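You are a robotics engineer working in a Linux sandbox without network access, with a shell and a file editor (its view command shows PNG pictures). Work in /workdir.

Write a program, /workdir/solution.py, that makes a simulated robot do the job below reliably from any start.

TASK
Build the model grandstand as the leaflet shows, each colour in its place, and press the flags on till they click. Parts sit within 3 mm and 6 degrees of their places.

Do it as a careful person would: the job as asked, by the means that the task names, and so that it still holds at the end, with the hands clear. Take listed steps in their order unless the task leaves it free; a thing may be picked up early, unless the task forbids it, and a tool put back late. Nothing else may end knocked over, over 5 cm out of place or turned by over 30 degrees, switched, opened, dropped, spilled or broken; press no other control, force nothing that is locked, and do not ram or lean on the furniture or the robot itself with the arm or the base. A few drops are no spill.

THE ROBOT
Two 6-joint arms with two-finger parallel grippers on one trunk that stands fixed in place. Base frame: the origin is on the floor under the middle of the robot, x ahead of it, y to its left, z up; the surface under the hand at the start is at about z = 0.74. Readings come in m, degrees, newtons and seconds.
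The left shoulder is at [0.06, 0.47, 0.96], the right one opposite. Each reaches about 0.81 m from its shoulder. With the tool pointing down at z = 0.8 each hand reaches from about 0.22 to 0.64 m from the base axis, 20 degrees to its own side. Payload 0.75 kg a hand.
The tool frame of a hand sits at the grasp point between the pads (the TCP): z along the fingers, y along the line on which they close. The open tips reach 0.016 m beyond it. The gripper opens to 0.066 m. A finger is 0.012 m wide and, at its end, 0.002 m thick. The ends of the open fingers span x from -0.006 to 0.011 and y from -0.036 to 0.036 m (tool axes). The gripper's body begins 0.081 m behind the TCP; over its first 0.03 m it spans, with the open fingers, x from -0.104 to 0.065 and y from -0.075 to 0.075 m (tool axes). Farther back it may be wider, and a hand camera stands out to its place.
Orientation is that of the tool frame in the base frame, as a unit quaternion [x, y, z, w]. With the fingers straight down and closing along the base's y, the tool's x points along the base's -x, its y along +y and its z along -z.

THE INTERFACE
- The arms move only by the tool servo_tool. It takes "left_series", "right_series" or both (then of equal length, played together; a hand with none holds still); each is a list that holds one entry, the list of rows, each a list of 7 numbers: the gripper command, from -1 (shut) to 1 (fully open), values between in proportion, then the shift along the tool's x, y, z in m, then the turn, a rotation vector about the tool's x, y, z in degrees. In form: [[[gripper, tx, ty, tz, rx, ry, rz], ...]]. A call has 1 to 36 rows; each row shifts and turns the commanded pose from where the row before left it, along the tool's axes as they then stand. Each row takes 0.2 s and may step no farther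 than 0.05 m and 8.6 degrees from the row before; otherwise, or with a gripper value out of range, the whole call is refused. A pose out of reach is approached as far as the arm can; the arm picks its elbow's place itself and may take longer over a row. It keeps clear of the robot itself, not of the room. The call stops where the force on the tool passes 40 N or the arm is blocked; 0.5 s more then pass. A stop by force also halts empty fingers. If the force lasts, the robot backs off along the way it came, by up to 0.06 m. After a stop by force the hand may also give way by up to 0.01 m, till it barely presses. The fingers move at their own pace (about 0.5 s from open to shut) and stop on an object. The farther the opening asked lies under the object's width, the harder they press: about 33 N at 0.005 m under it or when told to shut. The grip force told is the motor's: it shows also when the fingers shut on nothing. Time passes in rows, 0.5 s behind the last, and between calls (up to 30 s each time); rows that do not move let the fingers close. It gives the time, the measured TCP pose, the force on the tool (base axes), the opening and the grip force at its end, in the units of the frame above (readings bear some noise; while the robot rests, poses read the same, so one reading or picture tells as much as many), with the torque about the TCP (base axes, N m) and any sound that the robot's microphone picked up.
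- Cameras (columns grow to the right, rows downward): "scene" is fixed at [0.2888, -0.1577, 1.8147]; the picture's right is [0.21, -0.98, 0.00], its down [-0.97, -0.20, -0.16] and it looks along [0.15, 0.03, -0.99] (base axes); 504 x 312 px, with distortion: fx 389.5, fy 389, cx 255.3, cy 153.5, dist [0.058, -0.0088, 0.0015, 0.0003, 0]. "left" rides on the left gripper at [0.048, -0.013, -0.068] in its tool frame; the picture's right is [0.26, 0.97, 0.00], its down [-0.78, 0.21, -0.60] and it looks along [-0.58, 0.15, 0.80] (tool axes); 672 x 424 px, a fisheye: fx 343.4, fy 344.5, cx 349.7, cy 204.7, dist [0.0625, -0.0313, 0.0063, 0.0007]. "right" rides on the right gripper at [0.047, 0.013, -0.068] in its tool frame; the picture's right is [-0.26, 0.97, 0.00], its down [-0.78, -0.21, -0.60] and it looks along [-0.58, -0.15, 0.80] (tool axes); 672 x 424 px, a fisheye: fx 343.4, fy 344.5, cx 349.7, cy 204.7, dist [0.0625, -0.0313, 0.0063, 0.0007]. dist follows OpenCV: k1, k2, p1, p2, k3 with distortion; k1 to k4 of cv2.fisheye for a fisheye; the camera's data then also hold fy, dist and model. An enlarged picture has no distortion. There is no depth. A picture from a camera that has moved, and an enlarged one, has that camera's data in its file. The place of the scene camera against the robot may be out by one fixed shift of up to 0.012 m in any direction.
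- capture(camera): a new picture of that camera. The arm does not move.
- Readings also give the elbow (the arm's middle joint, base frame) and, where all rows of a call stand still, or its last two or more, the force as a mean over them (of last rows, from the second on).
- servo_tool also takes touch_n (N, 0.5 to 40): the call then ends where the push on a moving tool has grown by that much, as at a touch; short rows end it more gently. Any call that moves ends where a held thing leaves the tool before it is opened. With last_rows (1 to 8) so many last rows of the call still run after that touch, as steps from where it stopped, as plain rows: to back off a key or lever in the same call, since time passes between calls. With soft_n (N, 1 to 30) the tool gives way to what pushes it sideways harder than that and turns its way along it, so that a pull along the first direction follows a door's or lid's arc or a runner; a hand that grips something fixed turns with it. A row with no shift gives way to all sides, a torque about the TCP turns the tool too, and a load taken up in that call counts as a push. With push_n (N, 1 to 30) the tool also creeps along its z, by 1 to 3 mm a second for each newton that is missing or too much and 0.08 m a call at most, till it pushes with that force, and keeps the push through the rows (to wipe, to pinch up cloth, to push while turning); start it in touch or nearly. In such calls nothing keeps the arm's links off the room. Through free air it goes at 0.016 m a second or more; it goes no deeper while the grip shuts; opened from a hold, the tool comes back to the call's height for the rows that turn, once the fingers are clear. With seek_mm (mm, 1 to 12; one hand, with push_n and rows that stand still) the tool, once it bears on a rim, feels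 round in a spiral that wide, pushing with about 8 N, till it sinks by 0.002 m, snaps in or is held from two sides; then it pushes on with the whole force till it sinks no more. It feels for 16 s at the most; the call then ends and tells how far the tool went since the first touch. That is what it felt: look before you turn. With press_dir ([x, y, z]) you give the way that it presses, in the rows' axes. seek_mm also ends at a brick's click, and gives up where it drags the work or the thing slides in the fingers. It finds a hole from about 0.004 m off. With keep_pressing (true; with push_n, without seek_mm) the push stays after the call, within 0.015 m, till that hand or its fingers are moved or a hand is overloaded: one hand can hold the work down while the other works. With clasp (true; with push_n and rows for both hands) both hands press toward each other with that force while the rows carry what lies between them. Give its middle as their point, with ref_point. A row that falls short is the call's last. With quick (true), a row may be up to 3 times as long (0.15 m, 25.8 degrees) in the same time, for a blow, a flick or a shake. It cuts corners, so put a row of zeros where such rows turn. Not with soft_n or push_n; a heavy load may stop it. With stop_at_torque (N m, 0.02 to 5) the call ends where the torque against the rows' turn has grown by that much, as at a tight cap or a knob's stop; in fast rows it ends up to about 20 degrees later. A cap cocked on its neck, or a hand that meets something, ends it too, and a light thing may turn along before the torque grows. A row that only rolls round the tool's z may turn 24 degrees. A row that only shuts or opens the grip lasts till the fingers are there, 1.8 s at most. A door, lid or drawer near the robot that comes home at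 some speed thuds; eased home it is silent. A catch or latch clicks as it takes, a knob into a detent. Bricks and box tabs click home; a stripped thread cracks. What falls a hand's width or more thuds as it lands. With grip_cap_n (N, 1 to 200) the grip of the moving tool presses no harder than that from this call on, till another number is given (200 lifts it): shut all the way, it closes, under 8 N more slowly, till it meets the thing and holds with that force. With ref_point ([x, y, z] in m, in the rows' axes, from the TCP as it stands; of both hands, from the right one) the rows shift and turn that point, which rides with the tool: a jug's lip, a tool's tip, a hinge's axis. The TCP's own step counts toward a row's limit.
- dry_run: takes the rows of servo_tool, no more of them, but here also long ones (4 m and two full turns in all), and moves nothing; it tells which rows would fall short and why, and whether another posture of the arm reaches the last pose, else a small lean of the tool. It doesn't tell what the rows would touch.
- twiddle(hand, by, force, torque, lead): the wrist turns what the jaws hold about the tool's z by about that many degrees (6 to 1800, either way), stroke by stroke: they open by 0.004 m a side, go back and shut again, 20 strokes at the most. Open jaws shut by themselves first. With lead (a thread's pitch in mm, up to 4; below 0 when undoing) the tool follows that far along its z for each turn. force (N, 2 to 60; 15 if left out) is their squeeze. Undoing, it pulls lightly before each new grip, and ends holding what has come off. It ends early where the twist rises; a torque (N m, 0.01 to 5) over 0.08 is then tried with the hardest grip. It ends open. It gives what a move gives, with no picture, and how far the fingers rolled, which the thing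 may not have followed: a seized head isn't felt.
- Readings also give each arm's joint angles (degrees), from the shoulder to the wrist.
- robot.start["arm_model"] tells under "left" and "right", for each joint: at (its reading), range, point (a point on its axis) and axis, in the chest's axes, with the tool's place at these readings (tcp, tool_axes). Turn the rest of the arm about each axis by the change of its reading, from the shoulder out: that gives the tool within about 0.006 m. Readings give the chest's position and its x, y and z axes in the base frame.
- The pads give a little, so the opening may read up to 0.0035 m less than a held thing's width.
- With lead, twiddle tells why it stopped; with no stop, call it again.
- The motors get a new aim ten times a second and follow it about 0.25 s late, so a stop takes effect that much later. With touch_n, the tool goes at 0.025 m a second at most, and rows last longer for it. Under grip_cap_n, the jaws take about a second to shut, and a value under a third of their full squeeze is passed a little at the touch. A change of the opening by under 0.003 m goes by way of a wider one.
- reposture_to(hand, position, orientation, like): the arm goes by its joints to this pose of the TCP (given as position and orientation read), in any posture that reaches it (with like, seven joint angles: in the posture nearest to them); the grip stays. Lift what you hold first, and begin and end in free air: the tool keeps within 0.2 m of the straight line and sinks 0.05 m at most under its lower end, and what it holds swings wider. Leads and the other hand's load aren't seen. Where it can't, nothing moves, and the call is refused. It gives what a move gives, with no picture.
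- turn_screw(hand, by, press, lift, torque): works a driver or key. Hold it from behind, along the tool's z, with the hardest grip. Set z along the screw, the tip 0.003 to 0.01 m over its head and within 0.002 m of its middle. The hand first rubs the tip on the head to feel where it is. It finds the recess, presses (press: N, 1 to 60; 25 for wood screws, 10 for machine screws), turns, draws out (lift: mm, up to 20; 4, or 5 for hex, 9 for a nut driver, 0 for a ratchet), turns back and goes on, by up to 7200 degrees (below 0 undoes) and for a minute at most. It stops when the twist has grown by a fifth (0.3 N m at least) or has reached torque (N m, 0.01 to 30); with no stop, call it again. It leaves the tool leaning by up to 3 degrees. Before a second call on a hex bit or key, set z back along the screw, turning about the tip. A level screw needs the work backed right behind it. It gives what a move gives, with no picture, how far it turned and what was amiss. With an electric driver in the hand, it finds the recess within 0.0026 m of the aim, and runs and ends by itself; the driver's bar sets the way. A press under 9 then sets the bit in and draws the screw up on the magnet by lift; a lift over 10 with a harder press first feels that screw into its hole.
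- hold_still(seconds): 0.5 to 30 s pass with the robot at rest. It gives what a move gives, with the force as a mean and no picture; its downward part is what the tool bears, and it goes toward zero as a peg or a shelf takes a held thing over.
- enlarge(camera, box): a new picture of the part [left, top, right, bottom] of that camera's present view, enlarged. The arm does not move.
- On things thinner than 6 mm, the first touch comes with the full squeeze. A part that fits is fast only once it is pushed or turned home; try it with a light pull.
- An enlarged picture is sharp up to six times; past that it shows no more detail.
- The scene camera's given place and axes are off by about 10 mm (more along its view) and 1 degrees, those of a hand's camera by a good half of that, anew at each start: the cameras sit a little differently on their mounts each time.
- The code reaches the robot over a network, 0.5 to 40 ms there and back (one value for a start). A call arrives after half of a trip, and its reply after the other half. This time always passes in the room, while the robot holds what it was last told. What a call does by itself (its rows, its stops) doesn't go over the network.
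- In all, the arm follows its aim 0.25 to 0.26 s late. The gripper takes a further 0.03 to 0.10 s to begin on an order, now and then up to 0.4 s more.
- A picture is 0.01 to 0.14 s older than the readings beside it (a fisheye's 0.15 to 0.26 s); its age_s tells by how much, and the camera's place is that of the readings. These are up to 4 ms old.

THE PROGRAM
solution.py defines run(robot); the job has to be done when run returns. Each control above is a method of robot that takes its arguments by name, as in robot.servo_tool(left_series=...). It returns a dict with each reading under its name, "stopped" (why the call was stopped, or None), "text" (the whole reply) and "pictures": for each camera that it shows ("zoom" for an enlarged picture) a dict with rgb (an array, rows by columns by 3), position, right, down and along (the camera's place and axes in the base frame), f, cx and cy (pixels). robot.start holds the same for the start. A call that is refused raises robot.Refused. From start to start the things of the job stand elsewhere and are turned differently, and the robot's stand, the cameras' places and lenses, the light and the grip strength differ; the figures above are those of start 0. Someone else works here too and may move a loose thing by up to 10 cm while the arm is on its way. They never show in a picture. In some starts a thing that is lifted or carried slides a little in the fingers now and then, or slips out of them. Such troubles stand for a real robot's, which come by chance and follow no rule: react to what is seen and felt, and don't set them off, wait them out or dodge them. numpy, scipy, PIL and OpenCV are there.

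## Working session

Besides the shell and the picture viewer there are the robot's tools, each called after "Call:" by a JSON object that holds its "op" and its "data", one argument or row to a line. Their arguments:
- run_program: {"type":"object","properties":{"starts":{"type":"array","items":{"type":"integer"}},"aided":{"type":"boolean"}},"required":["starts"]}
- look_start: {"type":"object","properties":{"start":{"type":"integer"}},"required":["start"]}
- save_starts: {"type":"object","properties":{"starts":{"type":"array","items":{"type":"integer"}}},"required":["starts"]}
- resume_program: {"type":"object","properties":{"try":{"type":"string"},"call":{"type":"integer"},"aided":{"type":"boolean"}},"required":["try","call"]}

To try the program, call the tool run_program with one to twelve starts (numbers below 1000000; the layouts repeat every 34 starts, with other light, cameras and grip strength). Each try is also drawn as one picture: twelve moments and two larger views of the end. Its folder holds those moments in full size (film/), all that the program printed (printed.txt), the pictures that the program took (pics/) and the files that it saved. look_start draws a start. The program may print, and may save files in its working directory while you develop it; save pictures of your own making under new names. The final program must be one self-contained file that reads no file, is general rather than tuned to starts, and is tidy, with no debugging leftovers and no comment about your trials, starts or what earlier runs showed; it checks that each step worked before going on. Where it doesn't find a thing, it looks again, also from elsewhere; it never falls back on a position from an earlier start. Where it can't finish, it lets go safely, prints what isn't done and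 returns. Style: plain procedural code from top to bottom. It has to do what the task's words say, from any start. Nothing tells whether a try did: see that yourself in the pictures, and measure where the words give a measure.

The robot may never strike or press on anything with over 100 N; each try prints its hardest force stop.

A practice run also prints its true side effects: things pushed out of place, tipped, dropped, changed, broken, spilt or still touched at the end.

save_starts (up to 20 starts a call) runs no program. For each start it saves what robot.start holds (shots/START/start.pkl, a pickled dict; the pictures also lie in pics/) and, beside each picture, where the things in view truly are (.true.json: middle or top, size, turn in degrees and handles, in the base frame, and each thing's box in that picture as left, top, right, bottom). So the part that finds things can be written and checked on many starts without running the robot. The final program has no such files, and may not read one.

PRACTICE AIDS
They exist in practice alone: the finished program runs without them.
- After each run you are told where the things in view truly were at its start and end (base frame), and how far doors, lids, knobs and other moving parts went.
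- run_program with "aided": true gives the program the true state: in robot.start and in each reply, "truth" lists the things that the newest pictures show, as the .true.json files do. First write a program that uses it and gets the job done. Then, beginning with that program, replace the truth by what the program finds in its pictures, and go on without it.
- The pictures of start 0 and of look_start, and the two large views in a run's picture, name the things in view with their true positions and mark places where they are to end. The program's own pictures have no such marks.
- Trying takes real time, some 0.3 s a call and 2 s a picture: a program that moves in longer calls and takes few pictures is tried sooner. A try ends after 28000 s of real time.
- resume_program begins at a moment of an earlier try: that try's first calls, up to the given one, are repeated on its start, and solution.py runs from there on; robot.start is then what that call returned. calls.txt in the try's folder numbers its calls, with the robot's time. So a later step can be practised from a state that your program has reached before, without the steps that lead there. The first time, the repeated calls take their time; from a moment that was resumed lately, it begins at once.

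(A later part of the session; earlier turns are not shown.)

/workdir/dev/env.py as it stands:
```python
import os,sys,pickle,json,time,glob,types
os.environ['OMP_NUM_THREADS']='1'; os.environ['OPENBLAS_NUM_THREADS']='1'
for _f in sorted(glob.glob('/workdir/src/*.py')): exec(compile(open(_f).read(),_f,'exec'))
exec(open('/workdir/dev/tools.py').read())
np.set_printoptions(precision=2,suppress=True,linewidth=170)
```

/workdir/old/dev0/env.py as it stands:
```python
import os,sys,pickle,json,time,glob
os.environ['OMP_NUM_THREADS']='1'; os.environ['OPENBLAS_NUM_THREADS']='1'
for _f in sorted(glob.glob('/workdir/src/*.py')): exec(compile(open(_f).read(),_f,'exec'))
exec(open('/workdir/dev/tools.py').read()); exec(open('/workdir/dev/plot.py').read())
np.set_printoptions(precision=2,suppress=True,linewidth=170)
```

```bash
cd /workdir; wc -l src/*.py; cat /tmp/a.txt | head -60; echo; cat /tmp/b.txt | head -60; cat dev/t_blob.py
```

```text
   274 src/a_geom.py
   164 src/b_fit.py
   108 src/c_arm.py
   179 src/d_parts.py
   298 src/e_world.py
   131 src/f_room.py
   105 src/g_move.py
   250 src/h_find.py
   193 src/h_hunt.py
   249 src/i_plan.py
   408 src/j_job.py
  2359 total
6 31 yel *64/31 | gre *60/6 | ora *58/25 | lef *47/37 12/-5 12/0 11/0
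6 37 rig 49/0 38/0 27/0 9/0
6 43 rig *31/10 13/1 9/0 9/0
6 45 rig *26/9 11/0 8/0 8/1
6 47 rig 51/0 42/0 36/0 12/0
6 49 rig 44/0 41/0 34/0 30/0
6 51 rig 52/0 51/0 24/0 12/0
6 53 rig 53/11 53/0 45/10 42/13
6 57 rig 57/9 44/0 42/9 41/5
6 61 rig 34/0 15/0 8/-6 8/-10
6 63 rig 12/0 9/0
6 65 rig 18/0 16/0 9/0 9/0
6 67 rig 8/0
6 69 rig 9/0 8/0 8/0
6 71 rig 18/0 12/0 11/0 10/0
0 31 yel *60/22 14/24 9/10 | gre *61/31 15/4 *14/29 11/6 | ora *54/21 | lef 54/0 52/0 45/0 *39/17
0 38 lef 55/0 50/0 30/0 13/0
0 42 lef *36/25 9/0 8/0 8/0
0 45 rig 9/0 9/0 9/0 8/0
0 47 rig 50/0 50/0 *43/21 38/0
0 49 rig 46/0 44/0 41/0 *41/32
0 51 rig *48/14 30/2 17/0 14/0
3 31 yel *60/39 10/1 | gre *62/27 9/0 | ora *61/27 | lef 54/0 54/1 49/0 *32/-3
3 37 lef 58/0 52/0 40/0 12/0
3 42 lef 35/0 *33/12 *28/1 10/0
3 45 rig 9/0 9/0 8/0 8/-8
3 47 rig 15/1 13/0 9/0 9/0
3 49 rig 55/0 46/0 35/0 35/0
3 51 rig 56/1 49/0 31/0 13/1
3 53 rig 54/1 45/3 44/10 43/2
3 56 rig 36/1 *10/0 9/-10 9/0
3 58 rig 56/0 51/0 9/0
3 60 rig 16/0 8/-6
3 62 rig 62/0 50/0 50/0 10/0
3 64 rig 38/1 *16/0 9/0
3 66 rig 55/0 46/10 43/9 42/0
3 69 rig 37/10 23/2 12/0 12/0

13 31 yel *65/24 12/1 10/0 | gre *65/40 15/1 10/1 | lef 53/0 52/0 37/0 *35/40
13 36 lef 9/-17 9/0 9/0 8/0
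13 41 ora *51/2 | lef *36/17 *27/21 8/0 8/0
13 44 ora *56/7 | rig *24/25
13 55 ora *24/6
13 66 ora *58/4
4 31 yel *60/33 | gre *60/39 | ora *53/0 | lef *41/22 *35/36 18/0 18/-7
4 37 lef 9/0 9/0 9/0 8/-16
4 41 lef *35/21 9/-2 9/0
4 44 rig 9/0 9/0 9/0 9/0
4 46 ora *54/4 | rig *34/11 11/-31 11/-14 11/0
4 49 ora *20/4
14 31 yel *64/37 | gre 14/2 | lef 46/6 43/1 41/5 *41/17
14 36 lef 55/0 52/0 34/0 8/0
14 40 gre *64/29 16/4 10/4 | lef *43/20 19/5 16/2 12/2
14 44 ora *22/9 | rig 9/0
14 47 rig 50/0 47/0 45/0 *44/31
14 50 rig 53/0 *38/8 32/0 17/3
exec(open('/workdir/dev/env.py').read())
for run,s in eval(sys.argv[1]):
    R=Run(run,s); w=R.w; first=[o for o in R.obs if o.get('step')][0]; R.at(first)
    true={k:moved(p['local'],p['shape']['middle']) for k,p in enumerate(w['parts']) if p['known']}
    if (run,s)==(24,6): true[18]=np.array([.195,-.458,0])
    for i in [i for i in sorted(R.taken) if 28<i<=first['index']]:
        pic=R.pic(i)
        if pic['rgb'].shape[0]==672: continue
        kit=place(w['kit']); step=2*MM; out=[]
        known={k:p['known'] for k,p in enumerate(w['parts'])}
        for k in (6,7,8,17,18):
            part=w['parts'][k]
            if known[k] or k==18 and not known[17]: continue
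            radius=part['shape']['radius']
            for j in (3,4,5,16): 
                if j in true and not known[j]: w['parts'][j].update(known=True,local=first['state'][0][j+7]['local'])
            tint, shows, points = on_table(w, pic, part, kit @ pose((0.02, 0, (MAT + 8) * MM)), (0.25, 0.59), step)
            peaks=blobs(paint_maps(tint, pic["camera"], [part["paint"]])[..., 0].clip(0) * shows, radius / step); o=''
            for _ in range(4):
                spot = moved(inv(kit),points.reshape(-1, 3)[peaks.argmax()]); v=peaks.max()
                if v<0.08: break
                peaks[np.linalg.norm(points - moved(kit,spot), axis=-1) < radius] = 0
                hit=any(norm((spot-true[j])[:2])<0.035 for j in ([k] if k<17 else [17,18]) if j in true)
                o+=' %s%d/%d'%('*'*hit,v*100,100*guess_poses(w, pic, part, spot, 0.7 * radius)[0][0][0])
            if o: out.append(part['name'][:3]+o)
        if out: print(s,i,' | '.join(out))
```

```bash
cd /workdir; cat src/h_hunt.py
```

```text
# ---------------------------------------------------------------- finding a part that has fallen

def evidence(view, solids, part):
    """What a picture has to say about a missing part, at a quarter of its size: the distance to the known solids,
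    and how much each pixel looks like the part's own and other paint where these wouldn't show anyway."""
    pic, camera, _ = view
    rgb = cv2.resize(smooth(pic), None, fx=0.25, fy=0.25, interpolation=cv2.INTER_AREA)
    uv = np.moveaxis(np.indices(rgb.shape[:2])[::-1], 0, -1) * 4 + 1.5
    far, which = first_hits(solids, camera[:3, 3], to_rays(pic, uv).reshape(-1, 3) @ camera[:3, :3].T, 1 * MM)
    expected = np.array([str(s["paint"]) for s in solids] + ["any"])[which].reshape(rgb.shape[:2])
    maps = paint_maps(tints(rgb), pic["camera"], paints_of(part))
    for k, paint in enumerate(paints_of(part)):
        maps[..., k] = np.where(np.isin(expected, (paint, "any", "None")), maps[..., k].clip(None, 0), maps[..., k])
    return dict(view=view, far=far.reshape(rgb.shape[:2]), maps=maps)


def rating(part, evidences, Ts, blur, edges, worst=-1.0):
    """How well each of many poses of the part explains the paints in the pictures and, with some weight, their edges.
    A wrong paint counts no less than `worst`."""
    shape, total = part["shape"], np.zeros(len(Ts))
    points, normals, owners = shape["scatter"]
    other = np.array([paint != "own" for paint in shape["paints"]], int)[owners]
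    ids = thinned(np.arange(len(shape["at"])), 200)[0]
    for each in evidences:
        pic, camera, _ = each["view"]
        M, scale = (inv(camera) @ Ts).astype(np.float32), pic["f"] / norm(moved(inv(camera), Ts[0, :3, 3]))
        eyes = -np.einsum("nji,nj->ni", M[:, :3, :3], M[:, :3, 3])

        def projected(at):
            P = swept(M, at.astype(np.float32))
            uv = to_pixels(pic, P)
            u, v = np.moveaxis(np.clip(uv / 4, 0, np.array(each["far"].shape[::-1]) - 1).astype(int), -1, 0)
            return uv, u, v, in_picture(pic, uv, 2) & (np.sqrt(np.einsum("nij,nij->ni", P, P)) < each["far"][v, u] + 5 * MM)

        def facing(at, normal):
            return (eyes @ normal.T - np.sum(at * normal, 1)) / np.linalg.norm(eyes, axis=1, keepdims=True)

        _, u, v, shows = projected(points)
        maps = cv2.GaussianBlur(each["maps"].clip(worst), (0, 0), blur * scale / 4)
        total += 4 * np.mean(maps[v, u, other] * shows * facing(points, normals).clip(0), 1)
        if edges:
            at, level = shape["at"][ids], int(np.clip(np.log2(blur * scale / 1.5), 0, 3))
            uv, _, _, shows = projected(at)
            f1, f2 = facing(at, shape["n1"][ids]), facing(at, shape["n2"][ids])
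            shows &= ((f1 > 0) != (f2 > 0)) | (shape["crease"][ids] & (np.minimum(f1, f2) > 0.12))
            along = to_pixels(pic, swept(M, (at + 2 * MM * shape["way"][ids]).astype(np.float32))) - uv
            way = np.round(np.arctan2(along[..., 0], -along[..., 1]) / np.pi * WAYS).astype(int) % WAYS
            maps = edge_maps(pic, level)
            u, v = np.moveaxis(np.clip(uv / 2 ** level + 0.5, 0, np.array(maps.shape[:0:-1]) - 1).astype(int), -1, 0)
            total += edges * 2 * ((maps[way, v, u] / 255 - 0.3) * shows) @ shape["length"][ids] / shape["length"][ids].sum()
    return total / len(evidences)


def tumbled(part, solids, centre, reach, count):
    """Random poses in which the part may have come to lie on the solids, with its middle within reach of a centre."""
    shape, step = part["shape"], 3 * MM
    size = int((reach + shape["radius"]) / step) + 2
    eye = centre + 100 * UP
    grid = centre + np.dstack([np.moveaxis(np.indices((2 * size + 1,) * 2) - size, 0, -1) * step, np.zeros((2 * size + 1,) * 2)])
    heights = eye[2] - first_hits(solids, eye, unit(grid.reshape(-1, 3) - eye), -1.5 * MM)[0].reshape(grid.shape[:2]) + 1.5 * MM
    rests = np.array([rest[:3, :3] for rest in shape["rests"]] + [np.eye(3)])
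    lean = RANDOM.normal(size=(count, 3)) * RANDOM.choice([0.02, 0.2, 0.6], (count, 1))
    R = Rotation.from_rotvec(lean).as_matrix() @ about(2, RANDOM.uniform(0, 360, count)) @ rests[RANDOM.integers(len(rests), size=count)]
    Ts = poses(R, np.c_[RANDOM.uniform(-reach, reach, (count, 2)), np.zeros(count)]) @ pose(-shape["middle"])
    skin = swept(Ts.astype(np.float32), shape["skin"][thinned(np.arange(len(shape["skin"])), 80)[0]].astype(np.float32))
    i, j = np.moveaxis(np.round(skin[..., :2] / step).astype(int) + size, -1, 0)
    Ts[:, :3, 3] += np.c_[np.tile(centre[:2], (count, 1)), (heights[i, j].clip(TABLE_TOP) - skin[..., 2]).max(1)]
    return Ts


def likeliest(part, evidences, solids, centre, reach):
    """Distinct poses near a centre that explain the pictures well, best first: the best of many random ones,
    each improved by random steps."""
    shape = part["shape"]
    middle, coarse = pose(shape["middle"]), 1.5 * MM + shape["radius"] / 25
    for span in (reach, 0.25 * shape["radius"] + 3 * MM):
        Ts = tumbled(part, solids, centre, span, 12000)
        merit = np.concatenate([rating(part, evidences, some_Ts, coarse + span / 60, 0, -0.03) for some_Ts in np.split(Ts, 6)])
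        Ts, kept = Ts[np.argsort(-merit)[:1500]], []
        while len(Ts) and len(kept) < 16:
            kept.append(Ts[0])
            Ts = Ts[np.linalg.norm(swept(Ts, shape["corners"]) - moved(Ts[0], shape["corners"]), axis=2).max(1) > 0.6 * shape["radius"]]
        Ts = np.array(kept)
        for size in np.geomspace(2 * coarse, 0.6 * MM, 12):
            steps = RANDOM.normal(size=(len(Ts) * 70, 6)) * size * RANDOM.uniform(0.1, 1.2, (len(Ts) * 70, 1))
            steps[::70] = 0
            steps = poses(Rotation.from_rotvec(steps[:, 3:] / shape["levers"]).as_matrix(), steps[:, :3])
            Ts = (Ts @ middle)[:, None] @ steps.reshape(-1, 70, 4, 4) @ inv(middle)
            merit = rating(part, evidences, Ts.reshape(-1, 4, 4), 0.7 * size, 1, -0.25).reshape(-1, 70)
            Ts, merit = Ts[np.arange(len(Ts)), merit.argmax(1)], merit.max(1)
        Ts = Ts[np.argsort(-merit)]
        centre = moved(Ts[0], shape["middle"])
    return Ts


def fit_in_all(part, views, T):
    """Fits the part to several views in turn."""
    cov, results = spread_about(pose(part["shape"]["middle"]), 2, np.degrees(2.5 * MM / part["shape"]["levers"])), []
    for view in views * 2:
        results.append(fit(view, part["shape"], T, cov + spread(0.4, 0.2), spread(1e-3, 1e-3) if len(results) >= len(views) else None))
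        T, cov = results[-1]["pose"], results[-1]["cov"]
    shown = [result for result in results[len(views):] if result["count"] >= 40]
    return dict(pose=T, explains=sum(result["explains"] for result in shown),
                score=np.median([result["score"] for result in shown]) if len(shown) > 1 else 0.0)


def best_fit(part, evidences, solids, centre, reach):
    """The pose of the part, its last one or one near a centre, that explains the pictures best, with how well
    its edges and paints fit."""
    Ts = [place(part), *likeliest(part, evidences, solids, centre, reach)[:6]]
    fits = [fit_in_all(part, [each["view"] for each in evidences], T) for T in Ts]
    painted = rating(part, evidences, np.array([result["pose"] for result in fits]), 1 * MM, 0)
    most = max([result["explains"] for result in fits] + [50])
    best = np.argmax([result["explains"] / most for result in fits] + painted)
    return dict(fits[best], painted=painted[best])


def hunt(world, part, centre):
    """Looks from several sides for a part that lies, in any way, not far from a point. Gives whether it was found."""
    kit, radius, seen, sights = world["kit"], part["shape"]["radius"], [], []
    centre, reach = np.r_[centre[:2], place(kit)[2, 3]], 0.11
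    for slopes in ((70, 85, 55), (50, 65, 38), (60, 45, 80), (45, 60, 35)):
        arms = sorted(world["arms"], key=lambda arm: norm(arm["shoulder"] - centre))
        points = centre + np.array(list(itertools.product((-1, 0, 1), (-1, 0, 1), (0.1,)))) * (0.5 * reach + 0.4 * radius)
        arm = next((arm for arm in arms if go_and_see(world, arm, points, 0.13 + 1.1 * reach + 0.6 * radius, slopes, [], sights)), None)
        if arm is None:
            continue
        look(world, arm)
        pic = take_picture(world, arm, centre, reach + radius)
        observe_kit(world, pic)
        view, solids = view_of(world, pic, part), obstacles(world, part)
        sights.append(unit(centre - view[1][:3, 3]))
        hands = [s for each in world["arms"] for s in gripper_solids(place(each["hand"]), each["width"])[:8 if each is arm else None]]
        seen.append((evidence(view, solids + hands, part), inv(place(kit)) @ view[1]))
        evidences = [dict(each, view=(each["view"][0], place(kit) @ camera, each["view"][2])) for each, camera in seen]
        if len(seen) < 2:
            continue
        best = best_fit(part, evidences, solids, centre, reach)
        if best["score"] > 0.78 - 0.065 * len(seen) and best["painted"] > -0.25:
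            assume(world, part, kit, inv(place(kit)) @ best["pose"], spread_about(pose(part["shape"]["middle"]), 1, 1.5))
            part["known"] = True
            return True
    return False


def lose(world, part):
    """Notes that a part is no longer where it was believed to be."""
    attach(world, part, world["kit"])
    part.update(known=False, built=False, hints=[moved(part["local"], part["shape"]["middle"])])


def print_is_up(world, part):
    """Whether a board's print, which stands in its upper half, shows where its believed pose puts that half."""
    shape, T = part["shape"], place(part)
    arm = next((arm for arm in world["arms"] if go_and_see(world, arm, moved(T, shape["corners"]), 0.17, (50, 75, 25), [], T[:3, 1:3].T)), None)
    need(arm is not None, f"the print of the {part['name']} is not to be seen")
    pic = take_picture(world, arm, moved(T, shape["middle"]), 0.07)
    observe(world, part, [pic])
    face = shape["middle"] + np.sign(moved(inv(place(part)), place(arm["camera"])[:3, 3])) * (2 * MM, 0, 0)
    tint, shows, _ = from_above(view_of(world, pic, part), place(part) @ pose(face, (0, -90, 0)), (0.011, 0.03), 0.5 * MM)
    ink = (np.abs(tint - np.median(tint, (0, 1))).sum(-1) * shows).mean(1)
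    return ink @ np.linspace(-1, 1, len(ink)) > 0


def turn_right_way(world, part, before):
    """A panel's outline is the same in four poses: takes the one that fits its print and is turned least from before."""
    middle = pose(part["shape"]["middle"])
    Ts = [middle @ pose(turn=turn) @ inv(middle) for turn in ((0, 0, 0), (0, 0, 180), (180, 0, 0), (0, 180, 0))]
    if "board" in part["name"]:
        Ts = Ts[:2] if print_is_up(world, part) else Ts[2:]
    T = min(part["local"] @ Ts, key=lambda T: norm(turn_of(inv(before) @ T)))
    assume(world, part, world["kit"], T, spread_about(middle, 1, 1.5))


def find_again(world, part):
    """Hunts for a part wherever there is a hint of it, and looks over the whole table for it."""
    before = part["local"]
    for arm in world["arms"]:
        go_home(world, arm)
    for last in (False, True):
        for _ in range(3):
            if part["hints"] and not part["known"]:
                hint = part["hints"][0]
                part["hints"] = [other for other in part["hints"] if norm(other - hint) > 0.06]
                hunt(world, part, moved(place(world["kit"]), hint))
        if not part["known"] and not last:
            survey(world, [part])
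    part["steps"] += 0 if part["known"] else 3
    need(part["known"], f"the {part['name']} is not to be seen")
    if len(part["shape"]["solids"]) == 1:
        turn_right_way(world, part, before)
```

```bash
cd /workdir; cat src/h_find.py
```

```text
# ---------------------------------------------------------------- finding things by their paint

PAINTS = dict(  # log(red / green) and log(blue / green) against the base plate, and the range of brightness
    mat=(-0.23, 0.17, 0.25, 0.85), wood=(0.19, -0.27, 0.35, 2), white=(0, 0.01, 0.55, 2), navy=(-0.09, 0.19, 0.05, 0.38),
    red=(0.68, -0.02, 0.3, 2), blue=(-0.32, 0.46, 0.4, 2), teal=(-0.39, 0.01, 0.2, 0.8), green=(-0.5, -0.37, 0.2, 1),
    yellow=(0.18, -0.82, 0.25, 2), orange=(0.52, -0.53, 0.3, 2))


def tints(rgb):
    """For each pixel log(red / green), log(blue / green) and the log of its brightness."""
    logs = np.log(rgb + 6)
    return np.stack([logs[..., 0] - logs[..., 1], logs[..., 2] - logs[..., 1], logs.max(-1)], -1)


def from_above(view, T, half, step):
    """The picture laid onto the plane z = 0 of the pose T, out to `half` along x and y, and where it shows."""
    pic, camera, blockers = view
    xs, ys = (np.arange(-round(h / step), round(h / step) + 1) * step for h in half)
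    points = moved(T, np.stack(np.meshgrid(xs, ys, [0.0], indexing="ij"), -1)[:, :, 0])
    uv = to_pixels(pic, moved(inv(camera), points))
    shows = in_picture(pic, uv, 2)
    shows[shows] = ~shaded(blockers, camera[:3, 3], points[shows] + 2 * MM * UP, 1.5 * MM)
    return tints(sample(smooth(pic), uv)), shows, points


def find_kit(world, arm):
    """Looks for the light base plate on the blue mat. Gives whether it was found."""
    kit, step = world["kit"], 4 * MM
    pic = take_picture(world, arm)
    if not observe_fingers(world, arm, pic):
        return False
    level = pose((0.47, 0, TABLE_TOP - TABLE * MM))
    tint, shows, points = from_above(view_of(world, pic, kit), level, (0.4, 0.5), step)
    mat = np.clip((tint[..., 1] - tint[..., 0] - 0.1) * 6, 0, 1)
    plate = np.clip((0.33 - np.abs(tint[..., 1] - tint[..., 0] + 0.1)) * 8, 0, 1) * np.clip((tint[..., 2] - 4.4) * 4, 0, 1)
    maps = (np.dstack([plate, mat]) * shows[..., None]).astype(np.float32)
    grid, found = np.stack(np.mgrid[-48:49, -48:49], -1) * step, []
    for yaw in range(-45, 46, 5):
        beyond = (np.abs(grid @ about(2, yaw)[:2, :2]) - (0.066, 0.126)).max(-1)
        masks = np.dstack([beyond < 0, (beyond > 0) & (beyond < 0.04)])
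        scores = cv2.filter2D(maps[..., 0], -1, masks[..., 0] / masks[..., 0].sum())
        scores *= cv2.filter2D(maps[..., 1], -1, masks[..., 1] / masks[..., 1].sum())
        found.append((scores.max(), yaw, points.reshape(-1, 3)[scores.argmax()]))
    _, yaw, middle = max(found, key=lambda f: f[0])
    assume(world, kit, None, pose(middle, (0, 0, yaw)), spread((100, 100, 2), (0.05, 0.05, 10)))
    result = match(world, world["plate"], pic, spread((8, 8, 15), (2.5, 2.5, 3)))
    kit["known"] = result["score"] > 0.55 and result["count"] > 150
    if kit["known"]:
        learn(world, world["plate"], arm["camera"], result)
    return kit["known"]


def look(world, arm):
    """A whole picture, in which the kit shows the camera where it is, and what the plate's white is like."""
    pic = take_picture(world, arm)
    observe_kit(world, pic)
    tint, shows, _ = from_above(view_of(world, pic, world["plate"]), place(world["plate"]), (0.045, 0.12), 5 * MM)
    if shows.sum() > 150:
        arm["camera"]["white"] = np.median(tint[shows], 0)
    return pic


def find_leaflet(world, arm):
    """Measures where the leaflet stands behind the mat, so that the arms keep off it."""
    leaflet, pic = world["leaflet"], look(world, arm)
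    view, usual = view_of(world, pic, leaflet), leaflet["local"]
    doubt = spread_about(poses(usual[:3, :3].T, 0), (12, 12, 1), (0.1, 0.7, 4))
    best = max((fit(view, leaflet["shape"], place(world["kit"]) @ pose((0, y, 0)) @ usual, doubt)
                for y in np.arange(-0.1, 0.11, 0.02)), key=lambda result: result["score"])
    if best["score"] > 0.5:
        leaflet["local"] = inv(place(world["kit"])) @ best["pose"]


def get_bearings(world):
    """Finds the kit, and shows it to each camera in several postures, which tells the errors of the arms."""
    for arm in world["arms"]:
        travel(world, arm, home(arm))
    for arm, y in itertools.product(world["arms"][::-1], (0.1, 0.2, 0.0)):
        if not world["kit"]["known"]:
            travel(world, arm, aimed((0.40, -y * arm["side"], 1.04), 0, -10))
            find_kit(world, arm)
    need(world["kit"]["known"], "the base plate is not to be seen")
    for arm in world["arms"][::-1]:
        side, fingers_seen = arm["side"], False
        for x, y, z, yaw, tilt in ((-0.05, 0.08, 0.24, 0, 0), (-0.03, 0.07, 0.17, 35, 15), (0, 0.08, 0.16, 90, 20),
                                   (-0.06, 0.1, 0.16, -30, 5), (-0.1, 0.05, 0.14, 20, 40)):
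            T = aimed(moved(place(world["kit"]), (x, -y * side, z)), yaw * side, tilt)
            for _ in range(30):
                if joints_for(arm, T)[1] < 8:
                    T = pose(0.01 * unit(arm["shoulder"] - T[:3, 3]) * (1, 1, 0)) @ T
            travel(world, arm, T)
            fingers_seen = fingers_seen or observe_fingers(world, arm, take_picture(world, arm))
            look(world, arm)
        need(fingers_seen, f"the {arm['name']} camera doesn't show its fingers")
        if arm["name"] == "right":
            find_leaflet(world, arm)
        travel(world, arm, home(arm))


def go_and_see(world, arm, points, distance, slopes, solids=(), across=()):
    """Takes the arm to where its camera sees the points well. Gives whether it could."""
    views, _ = viewpoints(world, arm, points, distance, slopes, surroundings(world, arm) + list(solids), across)
    for T in views[:40:8]:
        way = route(world, arm, T)
        if way is not None:
            drive(world, arm, way)
            set_fingers(world, arm, OPEN)
            return True
    return False


def on_table(world, pic, part, T, half, step):
    """The same, leaving out what is known to be something else and what lies beyond the table."""
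    view = view_of(world, pic, part)
    tint, shows, points = from_above(view, T, half, step)
    eye, at = moved(inv(place(world["kit"])), view[1][:3, 3]), moved(inv(place(world["kit"])), points)
    at = eye + (at - eye) * (TABLE * MM - eye[2]) / (at[..., 2:] - eye[2])
    shows &= (at[..., 0] > -0.222) & (np.abs(at[..., 1]) < 0.595)
    white = [s for s in view[2] if s["paint"] in ("white", "any") and s["corners"][:, 2].max() > T[2, 3] + 3 * MM]
    shows[shows] = ~shaded(white, view[1][:3, 3], moved(place(world["kit"]), at[shows]), 3 * MM)
    return tint, shows, points


def paint_maps(tint, camera, paints):
    """How much each pixel looks like each of the paints rather than like any other, from -1 to 1."""
    tint, off = tint - camera["white"].astype(np.float32), {}
    for paint, (red, blue, darkest, lightest) in PAINTS.items():
        colour = np.hypot(tint[..., 0] - red, tint[..., 1] - blue) / (0.12 + 0.22 * norm((red, blue)))
        shade = np.maximum(np.log(darkest) - tint[..., 2], tint[..., 2] - np.log(lightest)).clip(0) / 0.25
        off[paint] = np.hypot(colour, shade)
    return np.dstack([np.clip(np.min([off[k] for k in off if k not in (paint, "teal")], 0).clip(0, 3) - off[paint], -1, 1)
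                      for paint in paints]).astype(np.float32)


def paints_of(part):
    """A part's own paint and its other one."""
    return [part["paint"], next((paint for paint in part["shape"]["paints"] if paint != "own"), part["paint"])]


def ground(world, point):
    """The height, in the kit's frame, of the plate, the mat or the table under a point of that frame."""
    solids = placed(world["plate"]["shape"]["solids"][0], world["plate"]["local"]), world["kit"]["shape"]["solids"][0]
    return next((s["corners"][:, 2].max() for s in solids if depth_in(s, np.r_[point[:2], s["middle"][2]]) > 0), TABLE * MM)


def silhouette(shape, T, eye, step, size):
    """How a part at the pose T shows on the plane z = 0: masks of its own paint, its other paint and its rim."""
    label = np.zeros((2 * size + 1, 2 * size + 1), np.uint8)
    for s, paint in sorted(zip(shape["bulk"], shape["paints"]), key=lambda item: -norm(moved(T, item[0]["middle"]) - eye)):
        rays = moved(T, s["corners"]) - eye
        flat = (eye - rays * eye[2] / rays[:, 2:])[:, 1::-1] / step + size
        cv2.fillConvexPoly(label, cv2.convexHull(np.round(flat * 8).astype(np.int32)), 1 + (paint != "own"), shift=3)
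    around = (cv2.dilate(label, np.ones((9, 9), np.uint8)) > 0) & (cv2.dilate(label, np.ones((3, 3), np.uint8)) == 0)
    return np.dstack([label == 1, label == 2, -2.5 * around]).astype(np.float32)


def guess_poses(world, pic, part, spot, reach):
    """The poses of a part, lying within reach of a spot in the kit's frame, that best explain the paints in
    the picture: a list of (share of the part's paint seen, pose), and a function that rates any pose so."""
    shape = part["shape"]
    floor = place(world["kit"]) @ pose(np.r_[spot[:2], ground(world, spot)])
    eye, step = moved(inv(floor), place(pic["camera"])[:3, 3]), np.clip(shape["radius"] / 22, 0.8 * MM, 3 * MM)
    size = int(shape["radius"] * (1 + 1.5 * norm(eye[:2]) / eye[2] * (shape["radius"] < 0.07)) / step) + 6
    tint, shows, _ = on_table(world, pic, part, floor, [size * step + reach] * 2, step)
    maps = paint_maps(tint, pic["camera"], paints_of(part)) * shows[..., None]
    maps = np.dstack([maps * np.float32([1, 0.6]), maps[..., 0].clip(0)])
    found, padded, shifts = [], [fft.next_fast_len(len(maps), True)] * 2, len(maps) - 2 * size
    spectrum = fft.rfft2(np.moveaxis(maps, -1, 0), padded)
    for rest, yaw in itertools.product(shape["rests"], np.arange(0, 360, 15 if shape["radius"] < 0.04 else 6)):
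        T = poses(about(2, yaw), 0) @ rest
        masks = silhouette(shape, T, eye, step, size)
        scores = fft.irfft2((spectrum * fft.rfft2(np.moveaxis(masks, -1, 0), padded).conj()).sum(0), padded)[:shifts, :shifts]
        shift = (np.array(np.unravel_index(scores.argmax(), scores.shape)) - len(scores) // 2) * step
        found.append((scores.max() * (1 + 0.15 * (T[2, 2] > 0.9)), masks[..., :2].sum(), floor @ poses(np.eye(3), np.r_[shift, 0]) @ T))
    area, best = np.mean([f[1] for f in found]), []
    for score, _, T in sorted(found, key=lambda f: -f[0])[:40]:
        if len(best) < 6 and all(norm(turn_of(inv(T) @ other @ pose(turn=(0, 0, turn)))) > 40 for _, other in best for turn in shape["turns"]):
            best.append((score / area, T))
    return best, lambda T: (maps * silhouette(shape, inv(floor) @ T, eye, step, len(maps) // 2)).sum() / area


def pin_down(world, pic, part, spot, reach):
    """Finds the pose of a part near a spot by its paints and its edges. Gives whether it is there."""
    shape, view, kit = part["shape"], view_of(world, pic, part), place(world["kit"])
    guesses, rate = guess_poses(world, pic, part, spot, reach)
    fits, long = [], shape["radius"] > 0.04
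    for share, T in guesses:
        if share > max(0.05, guesses[0][0] - 0.3):
            level = poses((inv(T) @ kit)[:3, :3], shape["middle"])
            doubt = spread_about(level, (3, 3, 2), 7) if not long else spread_about(pose(shape["middle"]), 3, np.where(
                np.ptp(shape["corners"], axis=0) > 1.9 * shape["radius"], 10, 2.5))
            result = fit(view, shape, T, doubt)
            fits.append(dict(result, doubt=doubt, painted=rate(result["pose"])))
    most = max([result["explains"] for result in fits] + [50])
    best = max(fits, default=None, key=lambda r: r["explains"] / most + 0.5 * r["painted"] - 0.005 * r["strain"] + 0.1 * r["pose"][2, 2])
    if not best or best["score"] < max(0.42, 0.56 - 0.5 * best["painted"]) or best["count"] < 60 or best["painted"] < (0.42 if long else 0.08):
        return False
    assume(world, part, world["kit"], inv(kit) @ best["pose"], best["doubt"])
    part["known"] = True
    learn(world, part, pic["camera"], match(world, part, pic, spread(0.1, 0.1)))
    return True


def blobs(paint, radius):
    """How much each pixel of a paint map stands out as a blob of about this radius, rather than as a line or an area."""
    blurred = cv2.GaussianBlur(paint, (0, 0), 0.2 * radius)
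    shifts = np.round(1.1 * radius * about(2, np.arange(0, 180, 10.0))[:, :2, 0]).astype(int)
    lines = np.max([np.minimum(np.roll(blurred, shift, (0, 1)), np.roll(blurred, -shift, (0, 1))) for shift in shifts], 0)
    return blurred - np.maximum(lines, cv2.GaussianBlur(paint, (0, 0), 0.6 * radius))


def spot_parts(world, arm, parts):
    """Looks for the parts, the large ones first, in what the arm's camera shows from where it is."""
    pic, kit, step = look(world, arm), place(world["kit"]), 2 * MM
    for part in sorted(parts, key=lambda part: -part["shape"]["radius"]):
        radius = part["shape"]["radius"]
        tint, shows, points = on_table(world, pic, part, kit @ pose((0.02, 0, (MAT + 8) * MM)), (0.25, 0.59), step)
        peaks = blobs(paint_maps(tint, arm["camera"], [part["paint"]])[..., 0].clip(0) * shows, radius / step)
        for _ in range(3):
            spot = points.reshape(-1, 3)[peaks.argmax()]
            if peaks.max() < 0.08 or part["known"]:
                break
            peaks[np.linalg.norm(points - spot, axis=-1) < radius] = 0
            share, T = guess_poses(world, pic, part, moved(inv(kit), spot), 0.7 * radius)[0][0]
            if share > (0.45 if radius > 0.04 else 0.05):
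                middle = moved(T, part["shape"]["middle"])
                close = take_picture(world, arm, middle, 1.1 * radius + 15 * MM)
                if not pin_down(world, close, part, moved(inv(kit), middle), 12 * MM):
                    part["hints"].append(moved(inv(kit), middle))
            elif share > 0.25:
                part["hints"].append(moved(inv(kit), spot))


def survey(world, wanted):
    """Looks over the table, from ever new sides, till the wanted parts and all other loose ones are found."""
    patches = (("right", (-210, -70), (-230, 60)), ("left", (-210, 130), (140, 420)), ("right", (-210, -30), (-540, -200)),
               ("right", (0, 190), (-520, -160)), ("left", (-210, 130), (-120, 140)))
    sights = [[] for _ in patches]
    for distance in (0.36, 0.3, 0.25):
        for (name, xs, ys), before in zip(patches, sights):
            missing = [part for part in world["parts"] if not part["known"]]
            if not any(part is each for part in missing for each in wanted):
                return
            arm = world["arms"][name == "right"]
            points = moved(place(world["kit"]), np.array(list(itertools.product(np.linspace(*xs, 5), np.linspace(*ys, 7), [MAT + 15]))) * MM)
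            if go_and_see(world, arm, points, distance, (75, 88, 60, 48), [], before):
                before.append(unit(points.mean(0) - place(arm["camera"])[:3, 3]))
                spot_parts(world, arm, missing)
```

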